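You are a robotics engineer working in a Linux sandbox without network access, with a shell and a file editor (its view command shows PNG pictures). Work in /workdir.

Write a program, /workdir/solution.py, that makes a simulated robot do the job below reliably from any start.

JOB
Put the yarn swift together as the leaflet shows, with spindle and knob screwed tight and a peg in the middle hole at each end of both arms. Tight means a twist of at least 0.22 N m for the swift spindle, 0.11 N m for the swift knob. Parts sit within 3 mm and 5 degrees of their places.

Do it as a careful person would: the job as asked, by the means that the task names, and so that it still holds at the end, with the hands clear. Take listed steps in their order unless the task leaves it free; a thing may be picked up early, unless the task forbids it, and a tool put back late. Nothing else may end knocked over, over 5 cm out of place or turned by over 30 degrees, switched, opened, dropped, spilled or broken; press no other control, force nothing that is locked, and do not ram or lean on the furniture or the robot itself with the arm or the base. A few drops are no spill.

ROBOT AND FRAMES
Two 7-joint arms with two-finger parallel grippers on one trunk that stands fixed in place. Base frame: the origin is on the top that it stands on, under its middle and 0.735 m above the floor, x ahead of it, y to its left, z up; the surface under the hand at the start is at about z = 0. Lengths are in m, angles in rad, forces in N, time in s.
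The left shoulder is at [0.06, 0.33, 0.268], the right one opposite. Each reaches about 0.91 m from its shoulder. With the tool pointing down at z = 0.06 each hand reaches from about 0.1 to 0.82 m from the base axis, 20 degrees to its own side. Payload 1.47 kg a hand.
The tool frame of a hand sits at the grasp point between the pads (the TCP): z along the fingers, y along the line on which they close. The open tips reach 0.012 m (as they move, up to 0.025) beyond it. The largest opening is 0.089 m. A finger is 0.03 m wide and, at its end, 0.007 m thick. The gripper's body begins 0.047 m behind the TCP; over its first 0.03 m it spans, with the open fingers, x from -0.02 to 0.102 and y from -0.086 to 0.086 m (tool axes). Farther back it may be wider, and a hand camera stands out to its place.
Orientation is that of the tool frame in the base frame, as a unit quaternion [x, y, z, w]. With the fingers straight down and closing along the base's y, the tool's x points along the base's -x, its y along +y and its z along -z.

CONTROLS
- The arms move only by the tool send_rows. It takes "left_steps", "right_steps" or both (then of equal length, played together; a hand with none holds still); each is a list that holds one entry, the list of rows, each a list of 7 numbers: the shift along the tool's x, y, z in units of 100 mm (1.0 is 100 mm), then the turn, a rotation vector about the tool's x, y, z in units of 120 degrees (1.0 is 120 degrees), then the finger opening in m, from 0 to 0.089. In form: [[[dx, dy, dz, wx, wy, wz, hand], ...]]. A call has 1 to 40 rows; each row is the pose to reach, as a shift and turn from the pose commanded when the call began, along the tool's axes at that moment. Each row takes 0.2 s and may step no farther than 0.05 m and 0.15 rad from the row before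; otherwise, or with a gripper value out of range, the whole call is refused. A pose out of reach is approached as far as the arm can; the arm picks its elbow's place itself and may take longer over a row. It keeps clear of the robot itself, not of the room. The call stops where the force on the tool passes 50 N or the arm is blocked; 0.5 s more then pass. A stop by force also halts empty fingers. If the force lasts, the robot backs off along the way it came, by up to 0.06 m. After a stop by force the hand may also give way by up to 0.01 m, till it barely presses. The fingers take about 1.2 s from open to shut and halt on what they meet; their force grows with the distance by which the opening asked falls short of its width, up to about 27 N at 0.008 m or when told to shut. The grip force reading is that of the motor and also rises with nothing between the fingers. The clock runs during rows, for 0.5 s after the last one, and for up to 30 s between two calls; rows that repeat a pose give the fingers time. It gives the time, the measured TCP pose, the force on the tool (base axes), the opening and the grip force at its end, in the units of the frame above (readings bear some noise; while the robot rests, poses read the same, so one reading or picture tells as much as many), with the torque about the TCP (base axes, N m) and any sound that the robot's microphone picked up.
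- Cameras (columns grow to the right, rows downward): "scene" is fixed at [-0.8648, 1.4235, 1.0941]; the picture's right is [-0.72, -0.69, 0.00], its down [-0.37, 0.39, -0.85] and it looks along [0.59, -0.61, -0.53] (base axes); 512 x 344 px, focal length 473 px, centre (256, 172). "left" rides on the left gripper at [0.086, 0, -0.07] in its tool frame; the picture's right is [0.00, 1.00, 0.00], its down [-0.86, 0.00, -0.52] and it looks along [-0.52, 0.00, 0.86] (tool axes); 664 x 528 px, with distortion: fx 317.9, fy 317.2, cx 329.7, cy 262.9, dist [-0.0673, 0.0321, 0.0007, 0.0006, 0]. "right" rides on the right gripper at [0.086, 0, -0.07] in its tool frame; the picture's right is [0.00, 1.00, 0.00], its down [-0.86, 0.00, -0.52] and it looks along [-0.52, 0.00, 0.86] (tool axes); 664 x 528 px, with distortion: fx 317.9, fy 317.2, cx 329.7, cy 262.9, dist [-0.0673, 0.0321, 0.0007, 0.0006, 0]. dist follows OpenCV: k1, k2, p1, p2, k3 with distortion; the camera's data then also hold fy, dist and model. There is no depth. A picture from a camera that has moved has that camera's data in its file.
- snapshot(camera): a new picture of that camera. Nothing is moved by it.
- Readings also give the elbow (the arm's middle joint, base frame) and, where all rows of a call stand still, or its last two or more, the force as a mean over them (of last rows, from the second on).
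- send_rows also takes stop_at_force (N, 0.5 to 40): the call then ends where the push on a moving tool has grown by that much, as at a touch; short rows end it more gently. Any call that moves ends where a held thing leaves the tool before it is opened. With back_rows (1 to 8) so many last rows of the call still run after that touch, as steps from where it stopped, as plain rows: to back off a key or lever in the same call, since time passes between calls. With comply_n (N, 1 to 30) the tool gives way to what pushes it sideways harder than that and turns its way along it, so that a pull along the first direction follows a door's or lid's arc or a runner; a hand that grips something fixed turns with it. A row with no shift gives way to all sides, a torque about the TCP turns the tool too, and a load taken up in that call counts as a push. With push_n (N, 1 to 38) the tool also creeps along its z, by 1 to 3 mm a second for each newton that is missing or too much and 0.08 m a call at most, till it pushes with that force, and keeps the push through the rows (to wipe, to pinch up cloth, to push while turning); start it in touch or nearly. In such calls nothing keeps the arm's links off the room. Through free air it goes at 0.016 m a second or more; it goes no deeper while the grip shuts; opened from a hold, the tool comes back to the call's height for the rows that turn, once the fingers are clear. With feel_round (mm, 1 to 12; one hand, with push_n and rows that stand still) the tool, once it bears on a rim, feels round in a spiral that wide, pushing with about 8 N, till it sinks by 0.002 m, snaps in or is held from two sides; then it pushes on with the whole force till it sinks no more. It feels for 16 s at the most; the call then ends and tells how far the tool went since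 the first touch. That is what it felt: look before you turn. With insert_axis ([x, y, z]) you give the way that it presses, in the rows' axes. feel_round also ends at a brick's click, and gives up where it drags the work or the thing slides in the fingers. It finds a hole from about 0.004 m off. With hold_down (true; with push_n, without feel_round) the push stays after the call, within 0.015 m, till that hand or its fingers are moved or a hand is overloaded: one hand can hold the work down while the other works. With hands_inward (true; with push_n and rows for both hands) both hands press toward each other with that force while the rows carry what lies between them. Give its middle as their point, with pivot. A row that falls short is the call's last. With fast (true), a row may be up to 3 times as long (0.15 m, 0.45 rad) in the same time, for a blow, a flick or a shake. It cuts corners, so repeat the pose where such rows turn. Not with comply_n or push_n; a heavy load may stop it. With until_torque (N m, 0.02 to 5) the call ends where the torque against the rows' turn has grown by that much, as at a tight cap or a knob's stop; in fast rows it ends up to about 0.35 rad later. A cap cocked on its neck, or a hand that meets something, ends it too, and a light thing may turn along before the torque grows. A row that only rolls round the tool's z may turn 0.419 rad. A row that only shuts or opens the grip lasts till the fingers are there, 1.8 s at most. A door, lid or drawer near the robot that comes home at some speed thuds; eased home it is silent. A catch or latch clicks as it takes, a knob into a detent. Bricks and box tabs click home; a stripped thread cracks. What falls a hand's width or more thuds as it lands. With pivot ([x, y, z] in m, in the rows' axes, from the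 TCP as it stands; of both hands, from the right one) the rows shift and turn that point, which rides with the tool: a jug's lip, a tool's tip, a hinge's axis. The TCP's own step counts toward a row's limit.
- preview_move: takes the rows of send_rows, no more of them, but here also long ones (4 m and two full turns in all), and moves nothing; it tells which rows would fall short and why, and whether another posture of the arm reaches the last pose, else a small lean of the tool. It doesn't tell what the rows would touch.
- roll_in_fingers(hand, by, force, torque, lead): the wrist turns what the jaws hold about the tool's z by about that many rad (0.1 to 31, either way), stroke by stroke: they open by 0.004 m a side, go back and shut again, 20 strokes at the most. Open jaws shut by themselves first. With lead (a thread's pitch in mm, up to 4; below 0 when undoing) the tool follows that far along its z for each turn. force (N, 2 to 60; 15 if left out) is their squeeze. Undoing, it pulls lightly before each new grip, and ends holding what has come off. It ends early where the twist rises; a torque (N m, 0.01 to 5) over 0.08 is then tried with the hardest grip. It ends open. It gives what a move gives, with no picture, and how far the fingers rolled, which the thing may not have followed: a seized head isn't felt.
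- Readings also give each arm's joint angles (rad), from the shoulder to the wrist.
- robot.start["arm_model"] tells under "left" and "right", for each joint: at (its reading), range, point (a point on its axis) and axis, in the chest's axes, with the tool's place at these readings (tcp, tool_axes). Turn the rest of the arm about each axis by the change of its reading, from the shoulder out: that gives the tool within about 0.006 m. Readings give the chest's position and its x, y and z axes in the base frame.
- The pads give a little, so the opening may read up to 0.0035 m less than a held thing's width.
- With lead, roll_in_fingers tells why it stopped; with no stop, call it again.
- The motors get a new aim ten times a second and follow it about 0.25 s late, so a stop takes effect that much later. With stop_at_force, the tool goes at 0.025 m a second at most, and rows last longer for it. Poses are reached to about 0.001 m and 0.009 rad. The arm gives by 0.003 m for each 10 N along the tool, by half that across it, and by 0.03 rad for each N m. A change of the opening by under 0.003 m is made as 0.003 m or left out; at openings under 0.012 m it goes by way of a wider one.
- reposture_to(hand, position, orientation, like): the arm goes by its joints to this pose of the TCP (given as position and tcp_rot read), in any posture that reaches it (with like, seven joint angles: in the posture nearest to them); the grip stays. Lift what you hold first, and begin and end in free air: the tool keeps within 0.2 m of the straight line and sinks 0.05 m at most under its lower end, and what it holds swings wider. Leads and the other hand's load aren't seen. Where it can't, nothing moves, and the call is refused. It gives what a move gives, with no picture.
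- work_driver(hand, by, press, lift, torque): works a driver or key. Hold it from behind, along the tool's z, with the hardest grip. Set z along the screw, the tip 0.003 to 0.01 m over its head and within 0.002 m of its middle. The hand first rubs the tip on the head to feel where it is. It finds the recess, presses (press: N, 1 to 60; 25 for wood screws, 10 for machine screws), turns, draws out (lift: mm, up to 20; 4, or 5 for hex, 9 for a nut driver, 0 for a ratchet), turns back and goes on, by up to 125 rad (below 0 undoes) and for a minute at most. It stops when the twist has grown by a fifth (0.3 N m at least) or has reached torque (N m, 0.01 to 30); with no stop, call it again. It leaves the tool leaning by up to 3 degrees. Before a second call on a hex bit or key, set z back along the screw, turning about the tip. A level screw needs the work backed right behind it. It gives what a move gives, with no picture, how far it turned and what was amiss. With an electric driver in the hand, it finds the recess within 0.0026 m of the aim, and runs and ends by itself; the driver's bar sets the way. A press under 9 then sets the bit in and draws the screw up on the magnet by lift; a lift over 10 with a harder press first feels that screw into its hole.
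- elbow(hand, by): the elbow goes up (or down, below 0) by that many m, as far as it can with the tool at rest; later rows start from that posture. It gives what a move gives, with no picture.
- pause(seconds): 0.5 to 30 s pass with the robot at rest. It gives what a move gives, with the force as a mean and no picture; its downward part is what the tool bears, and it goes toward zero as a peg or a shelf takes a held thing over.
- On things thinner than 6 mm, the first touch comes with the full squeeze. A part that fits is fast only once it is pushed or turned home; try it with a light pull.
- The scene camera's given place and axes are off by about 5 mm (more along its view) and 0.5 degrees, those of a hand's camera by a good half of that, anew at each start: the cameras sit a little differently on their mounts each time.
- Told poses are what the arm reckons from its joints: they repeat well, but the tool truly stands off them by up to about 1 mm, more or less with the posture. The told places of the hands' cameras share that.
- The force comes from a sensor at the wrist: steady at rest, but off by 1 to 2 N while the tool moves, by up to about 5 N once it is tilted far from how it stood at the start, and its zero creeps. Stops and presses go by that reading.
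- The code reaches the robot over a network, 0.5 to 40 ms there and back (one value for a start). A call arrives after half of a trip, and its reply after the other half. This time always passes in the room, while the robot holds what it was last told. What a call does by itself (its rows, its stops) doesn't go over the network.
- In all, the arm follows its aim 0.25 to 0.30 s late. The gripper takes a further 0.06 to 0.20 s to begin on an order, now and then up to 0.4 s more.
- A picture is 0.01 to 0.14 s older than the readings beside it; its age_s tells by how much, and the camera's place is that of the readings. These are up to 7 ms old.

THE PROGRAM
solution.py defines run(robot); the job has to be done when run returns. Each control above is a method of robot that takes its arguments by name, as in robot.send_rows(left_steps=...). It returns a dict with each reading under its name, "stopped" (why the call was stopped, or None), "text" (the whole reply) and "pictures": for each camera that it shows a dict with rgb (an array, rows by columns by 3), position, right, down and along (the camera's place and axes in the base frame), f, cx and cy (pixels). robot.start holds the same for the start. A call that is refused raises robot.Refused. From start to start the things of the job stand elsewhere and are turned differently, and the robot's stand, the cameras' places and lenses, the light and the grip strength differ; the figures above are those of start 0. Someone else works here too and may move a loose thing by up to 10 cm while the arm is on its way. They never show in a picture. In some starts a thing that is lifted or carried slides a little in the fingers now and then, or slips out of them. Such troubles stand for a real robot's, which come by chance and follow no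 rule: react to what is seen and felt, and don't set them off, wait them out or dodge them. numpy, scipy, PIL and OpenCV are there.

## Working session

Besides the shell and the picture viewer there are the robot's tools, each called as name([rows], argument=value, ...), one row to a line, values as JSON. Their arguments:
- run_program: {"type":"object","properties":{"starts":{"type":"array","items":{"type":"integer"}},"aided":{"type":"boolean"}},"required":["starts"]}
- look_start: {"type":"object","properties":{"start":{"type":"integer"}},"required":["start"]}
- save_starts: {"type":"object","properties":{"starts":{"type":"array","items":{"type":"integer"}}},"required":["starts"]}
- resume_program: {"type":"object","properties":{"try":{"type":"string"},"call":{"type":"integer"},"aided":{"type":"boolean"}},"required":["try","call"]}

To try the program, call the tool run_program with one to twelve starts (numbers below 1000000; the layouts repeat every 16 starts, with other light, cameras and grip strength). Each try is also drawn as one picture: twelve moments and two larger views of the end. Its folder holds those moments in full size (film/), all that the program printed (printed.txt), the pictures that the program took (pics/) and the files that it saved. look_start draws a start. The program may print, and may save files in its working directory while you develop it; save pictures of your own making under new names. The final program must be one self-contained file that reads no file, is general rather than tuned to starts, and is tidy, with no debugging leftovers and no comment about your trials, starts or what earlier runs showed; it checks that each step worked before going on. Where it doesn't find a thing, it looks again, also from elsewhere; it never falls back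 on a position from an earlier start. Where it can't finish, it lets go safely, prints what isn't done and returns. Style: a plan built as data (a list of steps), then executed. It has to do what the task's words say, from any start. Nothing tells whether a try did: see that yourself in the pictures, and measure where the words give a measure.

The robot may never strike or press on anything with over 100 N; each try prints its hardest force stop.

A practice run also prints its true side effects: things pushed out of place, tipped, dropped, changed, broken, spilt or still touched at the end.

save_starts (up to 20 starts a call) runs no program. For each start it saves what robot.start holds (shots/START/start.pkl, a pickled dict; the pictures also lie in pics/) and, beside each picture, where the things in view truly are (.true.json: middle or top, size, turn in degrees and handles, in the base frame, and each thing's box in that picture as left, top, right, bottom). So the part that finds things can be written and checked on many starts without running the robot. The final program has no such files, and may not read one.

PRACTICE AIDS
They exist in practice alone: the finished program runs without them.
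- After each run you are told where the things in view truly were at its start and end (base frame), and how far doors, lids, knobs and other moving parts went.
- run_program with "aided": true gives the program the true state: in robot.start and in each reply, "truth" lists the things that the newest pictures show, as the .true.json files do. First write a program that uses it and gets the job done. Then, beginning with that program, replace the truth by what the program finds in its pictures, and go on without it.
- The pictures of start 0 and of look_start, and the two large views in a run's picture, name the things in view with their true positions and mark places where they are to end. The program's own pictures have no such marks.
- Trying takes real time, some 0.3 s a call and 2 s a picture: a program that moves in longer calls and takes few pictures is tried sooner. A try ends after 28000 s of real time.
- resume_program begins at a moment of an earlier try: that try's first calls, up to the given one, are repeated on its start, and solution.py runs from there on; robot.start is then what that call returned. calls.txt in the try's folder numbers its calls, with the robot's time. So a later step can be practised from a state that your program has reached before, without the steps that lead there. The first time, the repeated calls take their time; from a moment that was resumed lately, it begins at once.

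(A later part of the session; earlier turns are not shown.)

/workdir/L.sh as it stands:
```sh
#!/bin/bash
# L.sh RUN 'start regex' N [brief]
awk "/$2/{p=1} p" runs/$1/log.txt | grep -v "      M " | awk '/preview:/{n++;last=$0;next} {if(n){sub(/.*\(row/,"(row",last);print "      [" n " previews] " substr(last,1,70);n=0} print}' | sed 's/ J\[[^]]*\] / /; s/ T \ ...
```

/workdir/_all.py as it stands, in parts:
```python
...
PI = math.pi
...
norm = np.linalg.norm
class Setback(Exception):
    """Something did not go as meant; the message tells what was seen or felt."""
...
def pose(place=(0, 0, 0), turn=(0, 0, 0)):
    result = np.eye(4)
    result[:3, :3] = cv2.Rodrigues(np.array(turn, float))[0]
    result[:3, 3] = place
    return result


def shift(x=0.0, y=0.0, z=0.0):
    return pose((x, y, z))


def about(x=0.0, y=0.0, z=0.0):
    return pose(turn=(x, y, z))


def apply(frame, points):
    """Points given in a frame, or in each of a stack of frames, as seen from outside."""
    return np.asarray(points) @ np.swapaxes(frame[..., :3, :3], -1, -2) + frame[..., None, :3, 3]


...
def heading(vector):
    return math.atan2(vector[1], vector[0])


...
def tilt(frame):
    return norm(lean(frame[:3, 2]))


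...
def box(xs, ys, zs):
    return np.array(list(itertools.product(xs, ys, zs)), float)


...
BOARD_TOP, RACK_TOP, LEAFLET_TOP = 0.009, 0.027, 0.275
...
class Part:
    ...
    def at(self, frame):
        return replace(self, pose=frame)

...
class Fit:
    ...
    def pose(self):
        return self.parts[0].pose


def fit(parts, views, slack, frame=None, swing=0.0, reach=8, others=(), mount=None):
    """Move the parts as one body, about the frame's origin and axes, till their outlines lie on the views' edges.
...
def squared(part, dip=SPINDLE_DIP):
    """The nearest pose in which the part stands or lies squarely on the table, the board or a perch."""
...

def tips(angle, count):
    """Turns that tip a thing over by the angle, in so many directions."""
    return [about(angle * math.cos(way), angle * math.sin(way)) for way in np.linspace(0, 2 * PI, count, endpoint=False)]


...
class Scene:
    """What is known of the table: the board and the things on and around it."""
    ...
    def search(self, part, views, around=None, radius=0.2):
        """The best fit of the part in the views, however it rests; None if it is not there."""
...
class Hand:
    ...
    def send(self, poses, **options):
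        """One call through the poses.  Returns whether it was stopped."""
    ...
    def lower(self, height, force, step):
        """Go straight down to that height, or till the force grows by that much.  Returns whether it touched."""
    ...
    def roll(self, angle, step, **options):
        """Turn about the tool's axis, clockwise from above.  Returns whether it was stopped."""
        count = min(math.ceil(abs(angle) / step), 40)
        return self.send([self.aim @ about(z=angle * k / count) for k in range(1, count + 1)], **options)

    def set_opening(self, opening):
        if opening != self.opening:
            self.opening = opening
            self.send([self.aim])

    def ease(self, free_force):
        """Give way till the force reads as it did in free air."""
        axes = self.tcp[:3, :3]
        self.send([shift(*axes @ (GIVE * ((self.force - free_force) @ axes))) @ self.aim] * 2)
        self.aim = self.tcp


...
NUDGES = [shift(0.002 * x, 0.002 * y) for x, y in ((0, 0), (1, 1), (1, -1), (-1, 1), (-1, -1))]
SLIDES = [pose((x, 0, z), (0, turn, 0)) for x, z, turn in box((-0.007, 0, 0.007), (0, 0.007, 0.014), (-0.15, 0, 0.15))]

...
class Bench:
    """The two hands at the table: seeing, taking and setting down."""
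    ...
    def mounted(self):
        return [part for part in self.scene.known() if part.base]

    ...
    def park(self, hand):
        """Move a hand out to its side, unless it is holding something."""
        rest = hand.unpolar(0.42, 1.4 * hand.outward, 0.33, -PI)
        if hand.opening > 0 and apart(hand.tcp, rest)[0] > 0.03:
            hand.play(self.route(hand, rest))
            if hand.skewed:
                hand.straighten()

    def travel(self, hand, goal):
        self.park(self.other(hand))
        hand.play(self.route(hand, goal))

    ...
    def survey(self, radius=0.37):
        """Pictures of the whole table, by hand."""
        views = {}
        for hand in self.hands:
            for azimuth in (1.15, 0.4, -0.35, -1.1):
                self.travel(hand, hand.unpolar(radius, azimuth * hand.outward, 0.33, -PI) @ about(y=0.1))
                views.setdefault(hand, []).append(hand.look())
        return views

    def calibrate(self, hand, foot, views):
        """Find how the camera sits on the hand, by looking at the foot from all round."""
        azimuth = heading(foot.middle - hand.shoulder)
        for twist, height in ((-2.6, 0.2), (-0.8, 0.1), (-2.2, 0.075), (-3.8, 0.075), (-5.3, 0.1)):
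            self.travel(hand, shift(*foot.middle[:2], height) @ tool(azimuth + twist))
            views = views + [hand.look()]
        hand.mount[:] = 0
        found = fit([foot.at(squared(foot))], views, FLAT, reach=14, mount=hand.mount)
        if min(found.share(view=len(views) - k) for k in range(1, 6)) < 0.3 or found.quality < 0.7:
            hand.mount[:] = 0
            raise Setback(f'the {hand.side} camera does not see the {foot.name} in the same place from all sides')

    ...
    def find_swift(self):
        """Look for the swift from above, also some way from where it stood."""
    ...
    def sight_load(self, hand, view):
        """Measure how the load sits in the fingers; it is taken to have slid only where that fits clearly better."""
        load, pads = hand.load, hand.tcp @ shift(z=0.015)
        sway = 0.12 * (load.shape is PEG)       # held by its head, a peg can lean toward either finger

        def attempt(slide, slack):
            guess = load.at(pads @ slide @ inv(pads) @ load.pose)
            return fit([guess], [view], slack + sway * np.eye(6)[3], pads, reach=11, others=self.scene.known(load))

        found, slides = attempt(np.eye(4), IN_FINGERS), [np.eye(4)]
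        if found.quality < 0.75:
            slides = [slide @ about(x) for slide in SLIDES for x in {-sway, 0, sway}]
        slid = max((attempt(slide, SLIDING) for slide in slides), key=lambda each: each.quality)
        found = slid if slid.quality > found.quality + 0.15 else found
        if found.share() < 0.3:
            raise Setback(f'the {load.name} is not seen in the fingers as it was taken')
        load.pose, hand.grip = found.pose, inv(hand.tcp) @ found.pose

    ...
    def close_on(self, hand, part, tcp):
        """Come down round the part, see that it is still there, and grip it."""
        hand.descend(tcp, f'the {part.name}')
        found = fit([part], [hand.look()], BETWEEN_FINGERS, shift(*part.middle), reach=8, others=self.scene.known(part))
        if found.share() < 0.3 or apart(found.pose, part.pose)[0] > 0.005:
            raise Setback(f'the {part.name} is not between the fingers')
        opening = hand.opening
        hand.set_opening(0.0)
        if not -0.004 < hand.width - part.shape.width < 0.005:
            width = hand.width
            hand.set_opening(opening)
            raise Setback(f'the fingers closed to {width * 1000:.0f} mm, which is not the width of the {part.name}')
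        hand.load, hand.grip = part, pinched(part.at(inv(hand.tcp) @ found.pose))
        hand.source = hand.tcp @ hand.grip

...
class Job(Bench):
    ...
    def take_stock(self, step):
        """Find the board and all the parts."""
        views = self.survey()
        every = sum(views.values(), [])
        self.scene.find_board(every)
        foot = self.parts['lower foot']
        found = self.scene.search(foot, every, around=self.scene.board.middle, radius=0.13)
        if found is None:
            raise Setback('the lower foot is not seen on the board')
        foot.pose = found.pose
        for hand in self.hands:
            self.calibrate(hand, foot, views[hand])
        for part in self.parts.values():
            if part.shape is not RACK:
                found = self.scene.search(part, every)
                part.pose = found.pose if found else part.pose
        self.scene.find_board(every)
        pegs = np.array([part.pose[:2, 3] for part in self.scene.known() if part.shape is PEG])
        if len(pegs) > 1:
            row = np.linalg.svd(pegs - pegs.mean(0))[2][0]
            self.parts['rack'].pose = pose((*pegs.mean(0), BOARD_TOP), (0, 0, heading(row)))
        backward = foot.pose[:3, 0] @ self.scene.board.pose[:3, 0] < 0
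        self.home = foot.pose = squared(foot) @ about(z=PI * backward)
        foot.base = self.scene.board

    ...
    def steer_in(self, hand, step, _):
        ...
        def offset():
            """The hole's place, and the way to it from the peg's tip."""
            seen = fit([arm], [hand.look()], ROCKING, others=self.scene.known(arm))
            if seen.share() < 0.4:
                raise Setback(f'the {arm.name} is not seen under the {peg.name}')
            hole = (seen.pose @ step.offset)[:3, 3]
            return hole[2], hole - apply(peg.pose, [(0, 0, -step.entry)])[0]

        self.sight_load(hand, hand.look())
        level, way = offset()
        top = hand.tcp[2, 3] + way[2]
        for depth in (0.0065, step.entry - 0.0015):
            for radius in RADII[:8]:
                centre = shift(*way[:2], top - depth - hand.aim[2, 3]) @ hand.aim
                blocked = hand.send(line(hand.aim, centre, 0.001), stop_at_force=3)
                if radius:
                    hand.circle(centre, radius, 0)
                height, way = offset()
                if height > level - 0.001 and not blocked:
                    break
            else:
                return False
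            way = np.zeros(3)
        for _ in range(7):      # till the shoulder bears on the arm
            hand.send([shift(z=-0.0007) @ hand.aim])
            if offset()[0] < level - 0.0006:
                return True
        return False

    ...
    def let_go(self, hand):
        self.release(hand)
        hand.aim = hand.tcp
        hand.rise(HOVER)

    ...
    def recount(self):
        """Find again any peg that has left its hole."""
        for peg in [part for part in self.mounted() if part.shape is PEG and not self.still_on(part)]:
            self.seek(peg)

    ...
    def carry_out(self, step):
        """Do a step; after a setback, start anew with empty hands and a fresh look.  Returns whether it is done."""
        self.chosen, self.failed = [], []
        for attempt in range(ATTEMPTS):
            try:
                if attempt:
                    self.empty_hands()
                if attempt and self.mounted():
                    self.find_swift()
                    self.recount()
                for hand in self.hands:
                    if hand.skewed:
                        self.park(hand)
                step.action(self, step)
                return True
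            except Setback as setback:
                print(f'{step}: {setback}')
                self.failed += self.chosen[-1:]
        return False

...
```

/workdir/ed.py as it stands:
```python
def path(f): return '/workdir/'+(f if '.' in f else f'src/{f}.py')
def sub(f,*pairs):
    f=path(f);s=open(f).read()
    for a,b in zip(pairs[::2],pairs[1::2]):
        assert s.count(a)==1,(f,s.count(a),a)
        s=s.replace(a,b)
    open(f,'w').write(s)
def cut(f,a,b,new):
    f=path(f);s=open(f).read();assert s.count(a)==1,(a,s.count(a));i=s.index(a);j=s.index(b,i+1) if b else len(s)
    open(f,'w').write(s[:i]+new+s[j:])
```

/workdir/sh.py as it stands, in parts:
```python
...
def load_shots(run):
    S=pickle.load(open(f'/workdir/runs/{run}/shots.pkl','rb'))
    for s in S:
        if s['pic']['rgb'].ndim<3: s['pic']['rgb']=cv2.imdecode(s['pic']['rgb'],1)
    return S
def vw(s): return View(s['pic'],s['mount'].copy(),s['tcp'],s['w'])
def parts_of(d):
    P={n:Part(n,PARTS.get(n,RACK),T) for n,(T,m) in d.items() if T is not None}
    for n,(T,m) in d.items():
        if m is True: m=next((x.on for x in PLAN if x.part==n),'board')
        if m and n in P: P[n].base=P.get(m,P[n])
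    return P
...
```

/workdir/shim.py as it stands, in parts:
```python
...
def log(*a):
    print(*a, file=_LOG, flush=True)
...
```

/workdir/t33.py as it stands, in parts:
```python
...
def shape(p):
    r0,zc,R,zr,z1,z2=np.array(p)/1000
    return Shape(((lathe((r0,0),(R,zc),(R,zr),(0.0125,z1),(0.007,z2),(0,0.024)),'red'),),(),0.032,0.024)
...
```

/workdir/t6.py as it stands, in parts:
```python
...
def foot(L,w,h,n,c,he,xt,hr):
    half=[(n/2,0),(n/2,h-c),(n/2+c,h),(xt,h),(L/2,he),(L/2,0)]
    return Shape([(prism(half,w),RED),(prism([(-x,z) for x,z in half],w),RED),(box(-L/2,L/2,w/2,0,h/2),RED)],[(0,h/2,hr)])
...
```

View /workdir/pics/a.png

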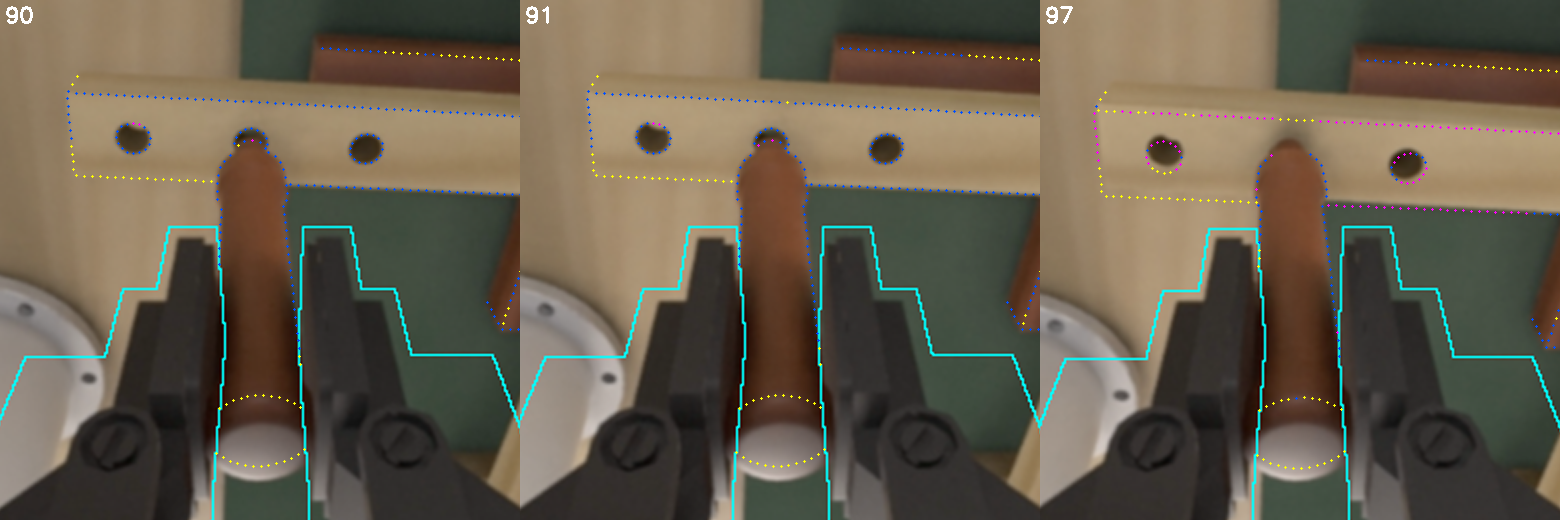

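```bash
cd /workdir && W=230 ./L.sh 046_start103 '=== STEP 19 ' 42; echo ....; grep -n "no clear way" -B12 runs/046_start109/log.txt | cut -c1-200 | head -40
```

```text
=== STEP 19 call 860
=== square_arms 
 #861 1927s send l n22  [317.7  79.7 214.9] w32.4 F [ 0.8  0.1 -0.1] 
 #862 1930s send l n10  [302.7  53.5 171.7] w32.4 F [ 0.6  0.1 -0.4] 
 #863 1931s send l n1  [302.8  53.6 171.7] w49.7 F [ 0.6  0.  -0.4] 
 #864 shot 199 left
    sight_swift ('sh0.91', [('lower foot', '0.96', '(304.1 53.3 9.0 y-92.6 t0.0)'), ('lower arm', '0.80', '(304.1 53.3 63.4 y-18.8 t0.0)'), ('upper arm', '0.95', '(304.1 53.3 63.4 y71.5 t0.0)')], 'err [-0.9  0.3 -0. ] true [0.305,
 #865 1933s send l n3  [304.   52.6 171.5] w49.7 F [ 0.7  0.  -0.4] 
 #866 1936s send l n13 {'saf': 5} [304.1  53.1 122.4] w49.7 F [ 0.8  0.  -0.5] 
 #867 1941s send l n22 {'saf': 3} [304.2  52.4 103.6] w49.7 F [0.5 0.3 0.4] stopped in row 22 (left hand): TOUCH
 #868 1944s send l n14 {'push_n': 8} [305.   52.3 103.3] w50.1 F [0.7 0.9 5.8] 
 #869 1947s send l n12  [304.1  52.6 149.7] w49.7 F [ 0.7  0.1 -0.5] 
 #870 shot 200 left
    sight_swift ('sh0.77', [('lower foot', '0.99', '(304.3 53.4 9.0 y-92.6 t0.0)'), ('lower arm', '0.54', '(304.3 53.4 63.4 y-16.8 t0.0)'), ('upper arm', '0.83', '(304.3 53.4 63.4 y74.2 t0.0)')], 'err [-0.7  0.4 -0. ] true [0.305,
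 #871 1963s send l n7  [304.3  53.7 170.3] w49.7 F [ 0.6  0.1 -0.6] 
 #872 shot 201 left
    sight_swift ('sh0.91', [('lower foot', '0.96', '(304.2 53.0 9.0 y-92.7 t0.0)'), ('lower arm', '0.78', '(304.2 53.0 63.4 y-16.8 t0.0)'), ('upper arm', '0.97', '(304.2 53.0 63.4 y74.2 t0.0)')], 'err [-0.8  0.  -0. ] true [0.305,
 #873 1964s send l n3  [304.4  53.7 170.3] w49.7 F [ 0.5 -0.1 -0.7] 
 #874 1968s send l n13 {'saf': 5} [304.   52.9 120.7] w49.7 F [ 0.6  0.1 -0.5] 
 #875 1972s send l n21 {'saf': 3} [303.5  52.8 103.4] w49.7 F [0.5 0.2 0.2] stopped in row 20 (left hand): TOUCH
 #876 1975s send l n12 {'push_n': 8} [305.   52.2 103.3] w50.1 F [-0.5  0.4  8.3] 
 #877 1978s send l n12  [303.8  53.  149.2] w49.7 F [ 0.4  0.1 -0.7] 
 #878 shot 202 left
    sight_swift ('sh0.81', [('lower foot', '0.99', '(304.1 53.4 9.0 y-92.7 t0.0)'), ('lower arm', '0.66', '(304.1 53.4 63.4 y-15.9 t0.0)'), ('upper arm', '0.82', '(304.1 53.4 63.4 y74.7 t0.0)')], 'err [-0.9  0.4 -0. ] true [0.305,
 #879 1993s send l n6  [303.7  53.5 170.3] w49.7 F [ 0.3 -0.1 -0.7] 
 #880 shot 203 left
    sight_swift ('sh0.88', [('lower foot', '1.00', '(304.3 53.1 9.0 y-92.7 t0.0)'), ('lower arm', '0.67', '(304.3 53.1 63.4 y-15.8 t0.0)'), ('upper arm', '0.97', '(304.3 53.1 63.4 y74.7 t0.0)')], 'err [-0.7  0.1 -0. ] true [0.305,
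 #881 1995s send l n3  [304.1  53.6 170.3] w49.7 F [ 0.1  0.  -0.5] 
 #882 1998s send l n13 {'saf': 5} [304.1  53.6 120.7] w49.7 F [ 0.5  0.3 -0.3] 
 #883 2003s send l n21 {'saf': 3} [304.3  53.3 103.5] w49.7 F [ 0.5  0.5 -0.2] stopped in row 20 (left hand): TOUCH
 #884 2006s send l n12 {'push_n': 8} [305.4  52.5 103.3] w50.1 F [0.2 0.6 7.5] 
 #885 2009s send l n12  [304.6  53.4 149.3] w49.7 F [ 0.3  0.4 -0.4] 
 #886 shot 204 left
    sight_swift ('sh0.82', [('lower foot', '0.98', '(304.2 53.3 9.0 y-92.7 t0.0)'), ('lower arm', '0.68', '(304.2 53.3 63.4 y-15.1 t0.0)'), ('upper arm', '0.83', '(304.2 53.3 63.4 y75.6 t0.0)')], 'err [-0.8  0.3 -0. ] true [0.305,
 #887 2028s send l n22  [265.5 685.3 302.5] w49.7 F [ 0.3  0.  -0.6] 
 #888 2029s send l n7  [131.8 744.1 330.6] w49.7 F [ 0.4  0.3 -0.4] 
 #889 2034s send r n22  [ 425.3 -135.5  171.8] w32.4 F [0.3 0.  0. ] 
 #890 2037s send r n9  [304.1  52.3 171.7] w32.4 F [0.  0.2 0.1] 
 #891 2038s send r n1  [304.1  52.3 171.7] w49.7 F [0.  0.3 0.2] 
 #892 shot 205 right
    sight_swift ('sh0.81', [('lower foot', '0.91', '(303.7 53.8 9.0 y-92.4 t0.0)'), ('lower arm', '0.75', '(303.7 53.8 63.4 y-15.6 t0.0)'), ('upper arm', '0.94', '(303.7 53.8 63.4 y75.9 t0.0)')], 'err [-1.3  0.8 -0. ] true [0.305,
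 #893 2042s send r n3  [303.8  53.5 171.9] w49.7 F [0.1 0.2 0.3] 
....
```

```bash
cd /workdir && python sh.py 046_start103 199 200 205 204; cat runs/046_start109/printed.txt | head; grep -n "clear way" runs/046_start1*/log.txt runs/046_start1*/printed.txt | head; grep -h -A8 "=== square_arms" runs/04[456]*/log.txt | grep -c . ; python - <<'E'
import glob,re
for f in sorted(glob.glob('runs/04[2456]_start*/log.txt')):
    on=False;ys=[]
    for l in open(f):
        if l.startswith('=== ') and not l.startswith('=== STEP'):
            if on and ys: print(f.split('/')[1],ys)
            on='square' in l;ys=[]
        m=re.search(r"lower foot', '[\d.]+', '\(\S+ \S+ \S+ y(\S+) .*?63.4 y(\S+)",l)
        if m and on: ys.append(round((float(m[2])-float(m[1])+45)%90-45,1))
E
```

```text
square arms: the left hand has no clear way
The swift is put together.
calls 607 shots 120 sim 1271 cpu 107
runs/046_start103/printed.txt:3:put peg 3: the right hand has no clear way
runs/046_start109/printed.txt:1:square arms: the left hand has no clear way
349
042_start76 [-2.7, -0.7]
045_start94 [-9.3, -0.2]
046_start103 [-16.2, -14.2, -14.1, -13.2, -13.1, -12.4, -13.2, -13.1, -12.7, -12.5, -12.9]
046_start103 [-12.2, -10.9, -10.8, -10.5, -10.5, -9.7, -9.6, -9.6, -10.4, -10.1, -10.4]
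046_start103 [-9.6, -8.6, -8.5, -8.8, -8.8, -8.5, -8.5, -8.2, -8.2, -8.6, -8.9]
046_start103 [-8.2, -8.2, -8.1, -8.2, -8.2, -7.2, -7.2, -7.2, -7.3, -7.3, -7.9]
046_start103 [-7.4, -5.9, -6.0, -5.9, -5.9, -5.4, -5.4, -5.0, -5.0, -5.0, -5.8]
```

View /workdir/pics/a.png

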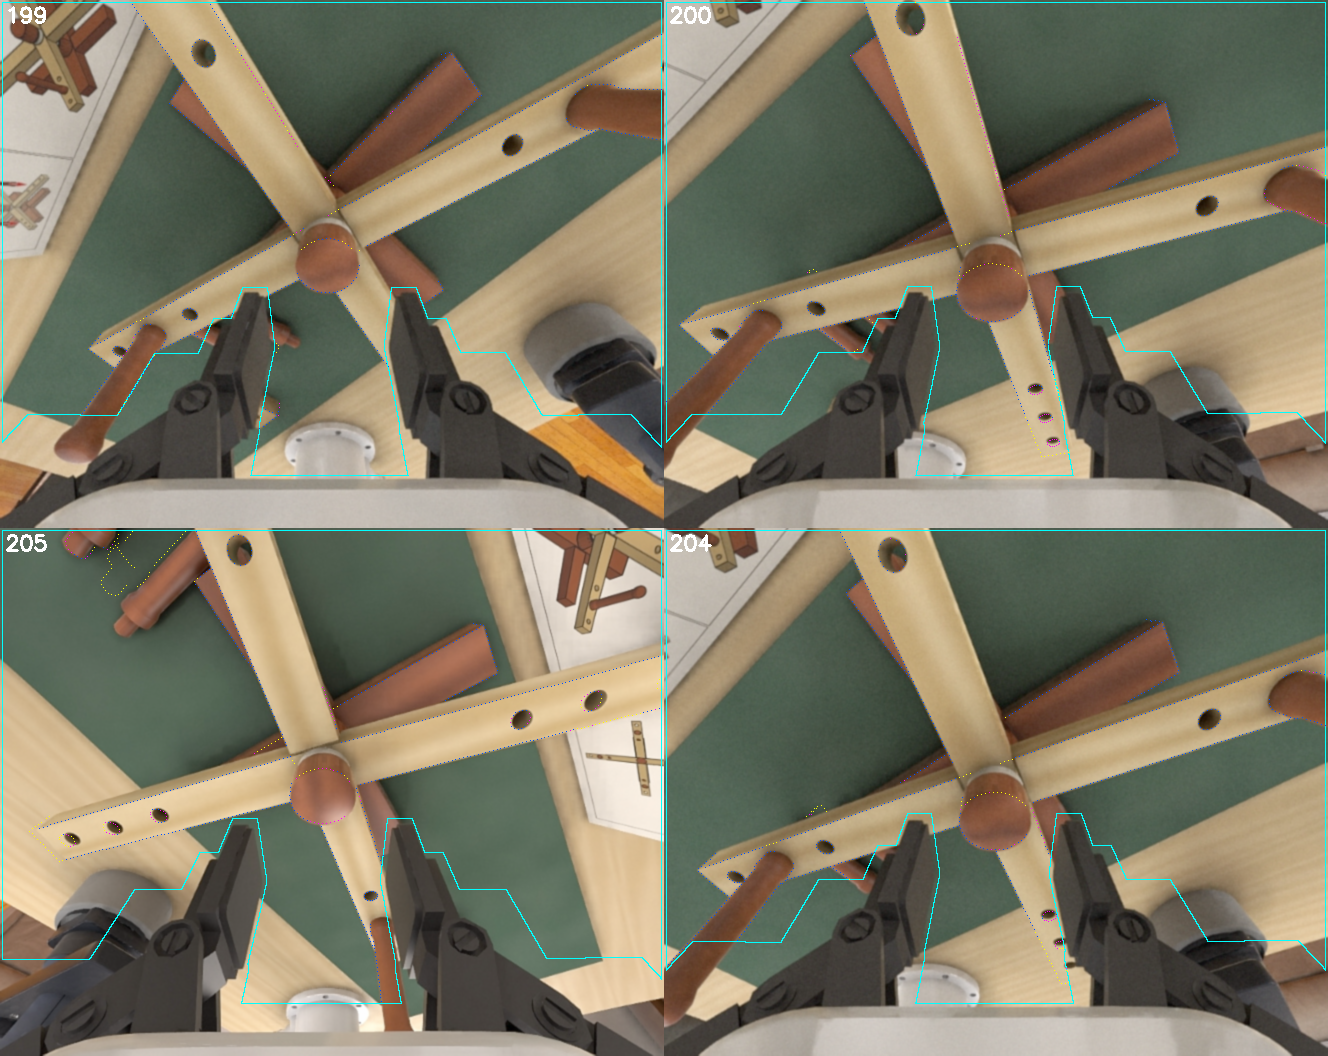

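```bash
cd /workdir && grep -B1 "push_n': 8" runs/046_start103/log.txt runs/045_start94/log.txt runs/042_start76/log.txt | sed 's/ J\[[^]]*\] / /' | cut -c1-190 | awk 'NR<22 || NR>66'; grep -l "push_n': 8" runs/0[234]*/log.txt | tr '\n' ' '; W=200 ./L.sh 046_start109 '=== STEP 19 ' 14;  grep -n "square" -A3 runs/046_start109/log.txt | cut -c1-150 | head -20
```

```text
runs/046_start103/log.txt-      #583 1299s send r n22 {'stop_at_force': 3} [299.6  48.  104.6] w50.1 F [-0.4  1.  -0.1] T [-0.14 -0.07  0.  ] stopped in row 22 (right hand): TOUCH
runs/046_start103/log.txt:      #584 1302s send r n10 {'push_n': 8} [299.   49.2 103.3] w50.4 F [-0.5  0.5  9. ] T [-0.1   0.05 -0.02] 
--
runs/046_start103/log.txt-      #595 1346s send l n22 {'stop_at_force': 3} [296.6  46.5 103.4] w49.7 F [0.1 1.  0.9] T [-0.07  0.02  0.02] stopped in row 22 (left hand): TOUCH
runs/046_start103/log.txt:      #596 1348s send l n8 {'push_n': 8} [297.5  46.  103.3] w50.4 F [0.6 2.1 7.3] T [ 0.01  0.13 -0.02] 
--
runs/046_start103/log.txt-      #867 1941s send l n22 {'stop_at_force': 3} [304.2  52.4 103.6] w49.7 F [0.5 0.3 0.4] T [0.04 0.07 0.04] stopped in row 22 (left hand): TOUCH
runs/046_start103/log.txt:      #868 1944s send l n14 {'push_n': 8} [305.   52.3 103.3] w50.1 F [0.7 0.9 5.8] T [ 0.01  0.13 -0.07] 
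--
runs/046_start103/log.txt-      #875 1972s send l n21 {'stop_at_force': 3} [303.5  52.8 103.4] w49.7 F [0.5 0.2 0.2] T [0.04 0.02 0.03] stopped in row 20 (left hand): TOUCH
runs/046_start103/log.txt:      #876 1975s send l n12 {'push_n': 8} [305.   52.2 103.3] w50.1 F [-0.5  0.4  8.3] T [ 0.06  0.16 -0.13] 
--
runs/046_start103/log.txt-      #883 2003s send l n21 {'stop_at_force': 3} [304.3  53.3 103.5] w49.7 F [ 0.5  0.5 -0.2] T [0.05 0.02 0.04] stopped in row 20 (left hand): TOUCH
runs/046_start103/log.txt:      #884 2006s send l n12 {'push_n': 8} [305.4  52.5 103.3] w50.1 F [0.2 0.6 7.5] T [ 0.06  0.11 -0.11] 
--
runs/046_start103/log.txt-      #895 2050s send r n22 {'stop_at_force': 3} [304.1  53.7 104.7] w49.7 F [0.  0.2 1.1] T [-0.05 -0.07  0.  ] stopped in row 21 (right hand): TOUCH
runs/046_start103/log.txt:      #896 2052s send r n11 {'push_n': 8} [304.6  53.3 103.9] w50.1 F [-0.5 -3.   6.9] T [-0.14 -0.18 -0.13] 
--
runs/046_start103/log.txt-      #924 2139s send l n22 {'stop_at_force': 3} [304.4  53.5 103.5] w49.7 F [0.  0.7 0.8] T [-0.02 -0.02  0.05] stopped in row 22 (left hand): TOUCH
runs/046_start103/log.txt:      #925 2141s send l n11 {'push_n': 8} [305.6  52.3 103.2] w50.1 F [1.  0.2 7.3] T [ 0.1   0.01 -0.08] 
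--
runs/046_start103/log.txt-      #1124 2810s send l n22 {'stop_at_force': 3} [304.7  51.8 103.2] w49.7 F [ 0.4  0.5 -0.1] T [0.   0.05 0.05] stopped in row 22 (left hand): TOUCH
runs/046_start103/log.txt:      #1125 2812s send l n5 {'push_n': 8} [305.8  50.5 103. ] w50.4 F [-0.3  1.4  8.7] T [ 0.1   0.02 -0.07] 
--
runs/046_start103/log.txt-      #1132 2841s send l n21 {'stop_at_force': 3} [302.8  52.8 103.5] w49.7 F [ 0.6  0.5 -0.3] T [0.02 0.07 0.04] stopped in row 20 (left hand): TOUCH
runs/046_start103/log.txt:      #1133 2843s send l n4 {'push_n': 8} [304.   51.1 103.2] w50.1 F [-0.2  0.9  6.9] T [-0.07  0.07 -0.08] 
--
runs/046_start103/log.txt-      #1140 2861s send l n21 {'stop_at_force': 3} [303.7  52.3 103.6] w49.7 F [ 0.5  0.4 -0.2] T [0.03 0.05 0.04] stopped in row 19 (left hand): TOUCH
runs/046_start103/log.txt:      #1141 2862s send l n4 {'push_n': 8} [304.5  51.2 103.1] w50.1 F [0.5 0.5 6.7] T [-0.06  0.04 -0.09] 
--
runs/046_start103/log.txt-      #1148 2881s send l n21 {'stop_at_force': 3} [303.1  52.1 103.3] w49.7 F [ 0.5  0.5 -0.4] T [0.01 0.06 0.05] stopped in row 20 (left hand): TOUCH
runs/046_start103/log.txt:      #1149 2882s send l n4 {'push_n': 8} [304.4  50.9 103. ] w50.1 F [0.4 0.7 6.9] T [-0.02  0.04 -0.08] 
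--
runs/045_start94/log.txt-      #512 1108s send l n23 {'stop_at_force': 3} [341.  149.3 104. ] w48.0 F [0.2 0.3 1. ] T [-0.03  0.07  0.01] stopped in row 22 (left hand): TOUCH
runs/045_start94/log.txt:      #513 1115s send l n33 {'push_n': 8} [342.1 148.9 103.8] w48.4 F [-1.7  0.9  6.7] T [-0.01  0.05  0.06] 
--
runs/045_start94/log.txt-      #544 1183s send l n22 {'stop_at_force': 3} [341.5 149.7 104.2] w48.0 F [ 0.  -0.2  0.8] T [0.03 0.   0.01] stopped in row 20 (left hand): TOUCH
runs/045_start94/log.txt:      #545 1190s send l n31 {'push_n': 8} [341.8 146.5 103.8] w49.2 F [-3.1 -3.5  8.3] T [-0.04  0.01 -0.08] 
--
runs/045_start94/log.txt-      #855 1826s send l n22 {'stop_at_force': 3} [348.3 141.5 104.2] w48.0 F [0.3 0.1 1. ] T [0.05 0.07 0.  ] stopped in row 20 (left hand): TOUCH
runs/045_start94/log.txt:      #856 1828s send l n8 {'push_n': 8} [348.8 141.4 104. ] w48.4 F [-3.3  1.6  9.9] T [0.06 0.24 0.03] 
--
runs/042_start76/log.txt-      #535 1081s send l n22 {'stop_at_force': 3} [ 341.8 -150.2  104.7] w47.6 F [-1.  -0.4  0. ] T [ 0.1  -0.15  0.01] stopped in row 21 (left hand): TOUCH
runs/042_start76/log.txt:      #536 1082s send l n2 {'push_n': 8} [ 342.2 -150.9  104.2] w48.4 F [-3.8  4.4 10.1] T [ 0.15 -0.06 -0.02] 
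runs/037_start39/log.txt runs/037_start49/log.txt runs/042_start76/log.txt runs/045_start100/log.txt runs/045_start103/log.txt runs/045_start86/log.txt runs/045_start94/log.txt runs/046_start103/log.txt === STEP 19 call 583
=== square_arms 
=== STEP 20 call 583
=== inspect 
 #584 1216s send l n12  [268.   80.3 261.2] w32.8 F [-0.7 -0.1 -0.2] 
 #585 shot 112 left
 #586 1220s send l n13  [348.3 181.3 259.8] w32.8 F [-0.6 -0.2  0. ] 
 #587 shot 113 left
    sight_swift ('sh0.92', [('lower foot', '0.90', '(291.1 0.4 9.0 y-89.8 t0.0)'), ('lower arm', '1.00', '(291.1 0.4 63.4 y-89.8 t0.0)'), ('upper arm', '0.88', '(291.1 0.4 63.4 y0.3 t0.0)')], 'err [ 0
    in_place ('peg 1', True, 'sh0.98', 'd0.3', '(290.3 145.2 81.4 y-89.8 t0.4)', 'err [ 0.2 -0.1  0.9] true [0.29, 0.145, 0.115] y-70 t0') 0.1s
 #588 1226s send l n22  [130.9 743.1 331.6] w32.8 F [-0.4  0.2 -0.2] 
 #589 1227s send l n1  [132.  744.4 330.4] w32.8 F [-0.7 -0.1  0.3] 
 #590 1232s send r n22  [ 349.6 -180.9  259.4] w32.8 F [-0.4  0.2  0.3] 
 #591 1232s send r n1  [ 349.7 -181.1  259.3] w32.8 F [-0.1  0.   0.3] 
608:=== square_arms 
609-      M lower foot (290.2 0.2 9.0 y-89.0 t0.0) 
610-      M upper foot (290.2 0.2 9.0 y1.0 t0.0) err [ 0.2 -0.8 -0. ] true [0.29, 0.001, 0.02] y0 t0
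611-      M lower arm (290.2 0.2 63.4 y-89.1 t0.0) err [-0.8  0.2  0.4] true [0.291, 0.0, 0.072] y-89 t0
--
899:=== square_arms 
900-      M lower foot (291.3 0.3 9.0 y-89.6 t0.0) err [ 0.3 -0.7  0. ] true [0.291, 0.001, 0.02] y-90 t0
901-      M upper foot (291.3 0.3 9.0 y0.4 t0.0) err [ 1.3 -0.7  0. ] true [0.29, 0.001, 0.02] y0 t0
902-      M lower arm (291.3 0.3 63.4 y-89.8 t0.0) err [ 0.3 -0.7  0.4] true [0.291, 0.001, 0.072] y-90 t0
```

```bash
cd /workdir && python - <<'E'
import glob,re,collections
import numpy as np
W=collections.defaultdict(list)
for f in sorted(glob.glob('runs/04[2456]_start*/log.txt')+glob.glob('runs/037_start*/log.txt')):
    st=None;pw={}
    for l in open(f):
        if l.startswith('=== ') and not l.startswith('=== STEP'): st=l[4:].strip()
        m=re.search(r' send (\w) n1  \[.*?\] w([\d.]+)',l)
        m2=re.search(r' send (\w) n.* w([\d.]+) F',l)
        if m and st.split()[0] in('screw','centre','tighten') and float(m[2])<pw.get(m[1],0)-5 and float(m[2])<42: W[st].append((float(m[2]),f.split('/')[1]))
        if m2: pw[m2[1]]=float(m2[2])
for k,v in W.items():
    v.sort();print(k,len(v),np.percentile([a for a,b in v],[1,5,50,95,100]),v[:3],sorted({b for a,b in v if a<28.5}))
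E
```

```text
screw spindle 391 [ 0.  33.2 33.7 34.1 34.1] [(0.0, '046_start106'), (0.0, '046_start106'), (0.0, '046_start106')] ['046_start106']
tighten spindle 103 [31.8 31.9 33.3 34.  34.1] [(31.8, '037_start59'), (31.8, '042_start85'), (31.8, '044_start93')] []
screw knob 301 [31.4 31.5 31.7 32.  32.1] [(31.4, '037_start59'), (31.4, '037_start59'), (31.4, '037_start59')] []
tighten knob 46 [31.4  31.5  31.65 32.   32.  ] [(31.4, '037_start59'), (31.4, '042_start85'), (31.5, '037_start41')] []
centre spindle 33 [10.624 33.26  33.7   34.1   34.1  ] [(0.0, '046_start106'), (33.2, '044_start90'), (33.3, '042_start77')] ['046_start106']
centre knob 24 [31.423 31.5   31.6   31.785 31.9  ] [(31.4, '042_start85'), (31.5, '037_start41'), (31.5, '042_start78')] []
```

```bash
cd /workdir && python - <<'E'
from ed import *
sub('d_hand','''    def ease(self, free_force):''','''    def shut_on(self, part):
        """Shut the fingers, and feel that it is the part that stops them."""
        opening = self.opening
        self.set_opening(0.0)
        if not -0.004 < (width := self.width) - part.shape.width < 0.005:
            self.set_opening(opening)
            raise Setback(f'the fingers closed to {width * 1000:.0f} mm, which is not the width of the {part.name}')

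    def ease(self, free_force):''')
sub('e_work','''        opening = hand.opening
        hand.set_opening(0.0)
        if not -0.004 < hand.width - part.shape.width < 0.005:
            width = hand.width
            hand.set_opening(opening)
            raise Setback(f'the fingers closed to {width * 1000:.0f} mm, which is not the width of the {part.name}')
''','''        hand.shut_on(part)
''',
'fit([foot.at(squared(foot))], views','fit([foot], views',
'''    def travel(self, hand, goal):''','''    def park_both(self):
        for hand in (self.left, self.right, self.left):     # either may stand in the other's way
            with contextlib.suppress(Setback):
                self.park(hand)

    def travel(self, hand, goal):''',
'''SLIDES = [pose((x, 0, z), (0, turn, 0)) for x, z, turn in box((-0.007, 0, 0.007), (0, 0.007, 0.014), (-0.15, 0, 0.15))]''',
'''SLIDES = [pose((0.007 * x, 0, 0.007 * z), (0, 0.15 * turn, 0)) for x, z, turn in box((-1, 0, 1), range(4), (-1, 0, 1))]''',
'''slides = [slide @ about(x) for slide in SLIDES for x in {-sway, 0, sway}]''',
'''slides = [slide @ about(x) for slide in SLIDES for x in set(sway * np.arange(-2, 3))]''')
sub('f_job','''        foot.pose = found.pose
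        for hand''','''        foot.pose = on_board(found.pose)
        for hand''',
'squared(foot) @ about(z=PI * backward)','on_board(foot.pose) @ about(z=PI * backward)',
'''            hand.set_opening(0.0)
            if hand.roll(hand.twist''','''            hand.shut_on(part)
            if hand.roll(hand.twist''',
'''            hand.set_opening(0.0)
            move =''','''            hand.shut_on(part)
            move =''',
'''        hand.set_opening(0.0)
        return hand''','''        hand.shut_on(feet[0])
        return hand''',
'''            hand.set_opening(0.0)
            if tight''','''            hand.shut_on(part)
            if tight''',
'''        level, way = offset()
        top =''','''        level, way = offset()
        if way[2] > -0.002:     # the peg has slid, and its tip may be pressing the arm down already
            return False
        top =''',
'''        for _ in range(7):      # till the shoulder bears on the arm
            hand.send([shift(z=-0.0007) @ hand.aim])
            if offset()[0] < level - 0.0006:''','''        for _ in range(12):     # till the shoulder bears on the arm
            hand.send([shift(z=-0.0007) @ hand.aim])
            if offset()[0] < max(level, height) - 0.0006:''',
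'''                if attempt and self.mounted():
                    self.find_swift()
                    self.recount()
                for hand in self.hands:
                    if hand.skewed:
                        self.park(hand)
''','''                if attempt or any(hand.skewed for hand in self.hands):
                    self.park_both()
                if attempt and self.mounted():
                    self.find_swift()
                    self.recount()
''',
'''        for hand in self.hands:
            try:
                if hand.load is not None:
                    hand.lower(0.0, 3, 0.003)
                    self.let_go(hand)
                self.park(hand)
            except Setback as setback:
                print(setback)
''','''        for hand in self.hands:
            if hand.load is not None:
                with contextlib.suppress(Setback):
                    hand.lower(0.0, 3, 0.003)
                    self.let_go(hand)
        self.park_both()
''')
sub('c_find','''def tips(angle, count):''','''def on_board(frame):
    return pose((*frame[:2, 3], BOARD_TOP), (0, 0, heading(frame[:3, 0])))


def tips(angle, count):''')
E
cat dev.py; cat mk.py; cat t46.py
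```

```text
import sys,pickle,glob,time
import numpy as np
def load(*names):
    g={}
    src=''.join(open(f).read()+'\n\n' for f in sorted(glob.glob('/workdir/src/*.py')) if not names or f.split('/')[-1][0] in names)
    open('/workdir/_all.py','w').write(src)
load()
from _all import *
np.set_printoptions(precision=4,suppress=True,linewidth=170)
def ypr(T): return Rotation.from_matrix(T[:3,:3]).as_euler('ZYX',degrees=True)
def view_of(s,mount):
    if 'tcp' in s: T=s['tcp']
    else: T=np.eye(4);T[:3,:3]=s['R'];T[:3,3]=s['p']
    return View(s['pic'],mount,T,s['w'])
def draw(view,parts,scale=1,others=(),gamma=1.0):
    im=(255*(view.image.clip(0,255)/255)**gamma).astype(np.uint8)
    e=(view.free^cv2.erode(view.free,np.ones((3,3),np.uint8))).astype(bool);im[e]=(0,255,255)
    im=cv2.resize(im,None,fx=scale,fy=scale,interpolation=cv2.INTER_CUBIC)
    S=[silhouettes(view,p) for p in parts]
    for k,p in enumerate(parts):
        o=outline(view,p,S[k],[s for j,g in enumerate(S) if j!=k for s in g]+[s for q in others for s in silhouettes(view,q)])
        if o:
            for u in view.project(o[0]): cv2.circle(im,tuple(((u+0.5)*scale-0.5).round().astype(int)),0 if scale<2 else 1,(0,0,255) if p.shape is not BOARD else (255,0,255),-1)
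    return im
def crop(view,parts,at,r=60,k=4,**kw):
    u,v=view.project(np.array(at)).round().astype(int);im=draw(view,parts,k,**kw);u=min(max(u,r),664-r);v=min(max(v,r),528-r)
    return im[(v-r)*k:(v+r)*k,(u-r)*k:(u+r)*k]
def sheet(ims,out='/workdir/pics/a.png',cols=3,scale=1):
    from PIL import Image
    h=max(i.shape[0] for i in ims);w=max(i.shape[1] for i in ims);W=np.zeros((h*((len(ims)+cols-1)//cols),w*cols,3),np.uint8)
    for k,i in enumerate(ims): W[h*(k//cols):h*(k//cols)+i.shape[0],w*(k%cols):w*(k%cols)+i.shape[1]]=i
    if scale!=1: W=cv2.resize(W,None,fx=scale,fy=scale,interpolation=cv2.INTER_AREA)
    Image.fromarray(W).save(out)
"""mk.py final | mk.py [from=RUN:STEP] [stop=N] [x=FILE]"""
import sys,glob,base64,pickle
A=dict(a.split('=') if '=' in a else (a,1) for a in sys.argv[1:])
src='\n\n\n'.join(open(f).read().strip('\n') for f in sorted(glob.glob('/workdir/src/*.py')))+'\n'
if 'final' not in A:
    state,call,step='',0,0
    if 'from' in A:
        run,k=A['from'].split(':');raw=open(f'/workdir/runs/{run}/state_{k}.pkl','rb').read();d=pickle.loads(raw)
        state,call,step=base64.b64encode(raw).decode(),d['call'],int(A.get('step',d['step'] if isinstance(d['step'],int) else 99))
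        print('resume',run,'call',call,'step',step)
    src+=f"\nRESUME_STATE={state!r}\nRESUME_CALL={call}\nRESUME_STEP={step}\nSTOP_STEP={int(A.get('stop',99))}\n"+open('/workdir/shim.py').read()
    if 'x' in A: src+='\n'+open(A['x']).read()
compile(src,'solution.py','exec');open('/workdir/solution.py','w').write(src)
"""t46.py k n : regression of the stock search and of locate over logged runs"""
from sh import *
import re
def check(tag,p,f,T):
    key={'lower foot':'lower swift foot','upper foot':'upper swift foot'}.get(p.name,[w for w in p.name.split() if w not in('lower','upper')][0])
    T=[x for x in T if key in x['name']]
    if not T: return
    if f is None: print(tag,p.name,'NONE');return
    c=p.shape.corners;mid=apply(f.pose,[(c.min(0)+c.max(0))/2])[0];x=min(T,key=lambda x:norm(x['centre']-mid));t=np.degrees(tilt(f.pose))
    if norm(mid-x['centre'])>0.004 or min(abs(t-x['tilt']),abs(180-t-x['tilt']))>14 or f.quality<0.7: print(tag,p.name,'q%.2f'%f.quality,((mid-x['centre'])*1000).round(1),'t%.0f/%d'%(t,x['tilt']),x['centre'],flush=True)
runs=sorted(d.split('/')[-1] for n in ('037','042','044') for d in glob.glob(f'runs/{n}_*'))[int(sys.argv[1])::int(sys.argv[2])]
tt=[]
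if len(sys.argv)>3: runs=sys.argv[3:]
for run in runs:
    S=load_shots(run);st=pickle.load(open(f'runs/{run}/state_1.pkl','rb'));M=dict(zip(SHOULDERS,(h['mount'] for h in st['hands'])))
    V=[View(s['pic'],M[s['side']],s['tcp'],s['w']) for s in S[:8]];T=[x for s in S[:8] for x in s['truth'] or []]
    if not T: continue
    t0=time.time();sc=Scene([Part(n,s) for n,s in PARTS.items()],Part('board',BOARD,st['board']));sc.parts['lower foot'].pose=st['parts']['lower foot'][0]
    for p in sc.parts.values():
        if p.shape is not RACK:
            f=sc.search(p,V);check(run+' stock',p,f,T);p.pose=f.pose if f else p.pose
    tt.append(round(time.time()-t0))
    for l in open(f'runs/{run}/log.txt'):
        if 'INJECT' in l: break
        if m:=re.search(r'shot (\d+)',l): cur=int(m[1]);fresh=1
        if l.startswith('    search'): fresh=0
        if (m:=re.match(r"    locate \('([^']*)'",l)) and fresh:
            s=S[cur];P=parts_of(s['before']);p=P.pop(m[1]);check(run+' locate %d'%cur,p,measure(p,[vw(s)],list(P.values()),14),s['truth'])
print(tt)
```

```bash
cd /workdir && cat > t53.py <<'E'
"""t53.py k n : regression of sight_load"""
from sh import *
import re,types
runs=sorted(d.split('/')[-1] for n in ('042','044','045','046') for d in glob.glob(f'runs/{n}_*'))[int(sys.argv[1])::int(sys.argv[2])]
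if len(sys.argv)>3: runs=sys.argv[3:]
n=0
for run in runs:
    S=load_shots(run)
    for l in open(f'runs/{run}/log.txt'):
        if m:=re.search(r'shot (\d+)',l): cur=int(m[1])
        if l.startswith('    sight_load'):
            s=S[cur];P=parts_of(s['before']);p=P[s['load']]
            key={'upper foot':'upper swift foot'}.get(p.name,[w for w in p.name.split() if w not in('lower','upper')][0])
            T=[x for x in s['truth'] or [] if key in x['name']]
            if not T: continue
            h=types.SimpleNamespace(load=p,tcp=s['tcp'],grip=s['grip']);B=types.SimpleNamespace(scene=Scene(list(P.values())))
            t0=time.time()
            try: Bench.sight_load(B,h,vw(s))
            except Setback as e: print(run,cur,e);continue
            c=p.shape.corners;c=[(c.min(0)+c.max(0))/2];mid=apply(p.pose,c)[0];x=min(T,key=lambda x:norm(x['centre']-mid));n+=1
            old=apply(s['after'][p.name][0],c)[0]
            if norm(mid-x['centre'])>0.003 or norm(mid-old)>0.001: print(run,cur,p.name,'new',((mid-x['centre'])*1000).round(1),'old',((old-x['centre'])*1000).round(1),'t%.0f/%d'%(np.degrees(tilt(p.pose)),x['tilt']),'%.0fs'%(time.time()-t0),flush=True)
print(n)
E
python -c "import dev"; export OMP_NUM_THREADS=1; (timeout 570 python t53.py 0 2 > o0.txt 2>&1 &  sleep 3; timeout 565 python t53.py 1 2 > o1.txt 2>&1; wait); cat o0.txt o1.txt
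```

```text
042_start67 90 peg 4 new [-0.7  1.4 -3.2] old [-0.9  2.9 -4.7] t1/1 0s
042_start67 91 peg 4 new [-1.   2.8 -4.7] old [-1.   2.7 -4.7] t1/1 0s
042_start84 53 knob new [ 0.8 -1.2 -1.2] old [ 0.4 -0.2 -0.6] t1/0 1s
045_start104 24 spindle new [-2.3 -0.1  2.2] old [-2.3 -0.1  2.3] t1/4 0s
045_start94 182 peg 4 new [ 0.3  2.4 -4.5] old [ 0.2  2.  -4.1] t1/0 12s
045_start96 42 lower arm new [0.4 2.4 3.7] old [0.4 2.4 3.7] t1/3 0s
045_start96 43 lower arm new [0.9 2.1 3.1] old [0.9 2.1 3.1] t0/1 0s
045_start96 44 lower arm new [-0.2  2.3  2.8] old [-0.2  2.3  2.8] t1/0 0s
045_start96 81 knob new [0.2 0.9 3.8] old [0.2 0.9 3.9] t2/180 0s
045_start96 82 knob new [0.8 0.8 3.6] old [0.8 0.8 3.6] t0/180 0s
045_start96 83 knob new [0.6 1.2 3.7] old [0.6 1.2 3.7] t0/180 0s
045_start96 89 knob new [0.9 0.8 4.4] old [0.8 0.8 4.4] t2/180 0s
045_start96 90 knob new [-0.   0.5  4. ] old [0.  0.5 4. ] t0/180 0s
045_start96 91 knob new [0.4 0.7 4. ] old [0.4 0.7 4. ] t0/180 0s
045_start96 97 knob new [0.2 1.  4.5] old [0.2 1.  4.5] t3/180 0s
045_start96 98 knob new [0.6 0.6 4.4] old [0.7 0.6 4.4] t2/180 0s
045_start96 99 knob new [0.1 0.6 3.5] old [0.1 0.6 3.5] t0/180 0s
045_start96 105 knob new [0.  0.4 3.7] old [0.1 0.5 3.7] t0/179 0s
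045_start96 106 knob new [0.8 0.4 3.5] old [0.6 0.5 3.3] t2/180 0s
045_start96 107 knob new [0.6 0.2 3.9] old [0.6 0.2 3.9] t2/180 0s
045_start96 113 knob new [0.2 0.9 4. ] old [0.1 0.9 3.9] t1/179 0s
045_start96 114 knob new [0.2 0.8 3.6] old [0.1 0.7 3.6] t1/179 0s
045_start96 115 knob new [0.7 0.6 3.8] old [0.7 0.6 3.8] t0/180 0s
046_start103 40 upper arm new [1.3 0.7 3.9] old [1.3 0.7 3.9] t2/177 0s
046_start103 85 peg 3 new [-0.7 -0.3  0.7] old [-2.3 -0.2  7.5] t14/13 14s
046_start103 86 peg 3 new [-2.1 -3.7 -5.5] old [-2.2 -3.9 -5.7] t3/6 14s
046_start103 157 peg 3 new [-0.8 -0.   0.2] old [-0.6 -1.6  6.3] t14/14 14s
046_start103 158 peg 3 new [-1.2  1.4 -3.6] old [-1.1  1.3 -3.5] t3/4 13s
046_start111 82 peg 3 new [ 0.8 -1.1 -3.7] old [ 0.8 -0.7 -1.9] t2/2 11s
246
045_start86 24 spindle new [-1.9 -2.2  1.2] old [-1.9 -2.2  1.2] t1/0 0s
045_start95 69 knob new [0.7 0.2 3.4] old [0.5 0.2 3.4] t2/179 0s
045_start95 70 knob new [0.3 0.2 3.8] old [0.2 0.2 3.8] t0/178 0s
045_start95 71 knob new [-0.1 -0.   3.7] old [-0.1 -0.1  3.7] t1/178 0s
045_start95 77 knob new [-0.2  0.   3.2] old [-0.3 -0.2  3. ] t2/180 1s
045_start95 78 knob new [ 0.1 -0.2  3.8] old [ 0.  -0.2  3.9] t0/178 0s
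045_start95 79 knob new [-0.3 -0.9  3.6] old [-0.2 -0.9  3.6] t0/178 0s
045_start95 85 knob new [-0.1  0.3  3.7] old [-0.1  0.4  3.7] t0/180 0s
045_start95 86 knob new [ 0.3 -0.1  3.4] old [ 0.3 -0.1  3.4] t0/180 0s
045_start95 87 knob new [ 0.5 -0.2  3.6] old [ 0.5 -0.3  3.7] t0/180 0s
045_start95 93 knob new [-0.3 -1.4  3.4] old [-0.3 -1.   3.5] t2/179 1s
045_start95 94 knob new [-0.5 -0.9  3.1] old [-0.6 -0.9  3. ] t0/180 0s
045_start95 95 knob new [ 0.  -0.6  3.8] old [-0.1 -0.6  3.8] t0/180 0s
045_start95 101 knob new [0.4 0.3 3.7] old [0.5 0.2 3.6] t2/179 0s
045_start95 102 knob new [1.1 0.3 3.8] old [1.1 0.3 3.8] t2/179 0s
045_start95 103 knob new [1.  0.1 4. ] old [1.  0.2 4. ] t2/180 0s
046_start106 20 upper foot new [ 0.3 -0.1 -8.4] old [ 0.3 -0.1 -8.4] t0/0 0s
046_start106 24 spindle new [ 5.1  7.2 -2. ] old [ 5.1  7.2 -2. ] t1/4 0s
046_start108 89 peg 3 new [-0.2 -1.3 -3.7] old [-0.2 -1.3 -3.7] t2/2 0s
046_start108 90 peg 3 new [ 0.3 -1.  -2.9] old [ 0.3 -0.9 -2.9] t0/1 13s
046_start108 100 peg 3 new [ 0.1 -0.9 -2.9] old [ 0.1 -0.8 -2.9] t0/1 0s
046_start108 101 peg 3 new [ 0.2 -1.1 -2.9] old [ 0.3 -1.  -2.9] t0/1 12s
046_start108 115 peg 3 new [-0.7 -0.7 -3. ] old [-0.6 -0.7 -3. ] t0/1 0s
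046_start110 110 peg 4 new [ 0.1  1.7 -3.2] old [ 0.1  1.7 -3.2] t2/2 0s
046_start112 20 upper foot new [ 0.8 -0.6 -8.6] old [ 0.8 -0.6 -8.6] t0/0 0s
046_start112 25 spindle new [-1.7 -6.7 -3.2] old [-1.8 -6.7 -3.4] t1/1 0s
046_start96 68 peg 1 new [-0.7  0.8 -1.3] old [0.8 0.8 0.1] t2/2 0s
229
```

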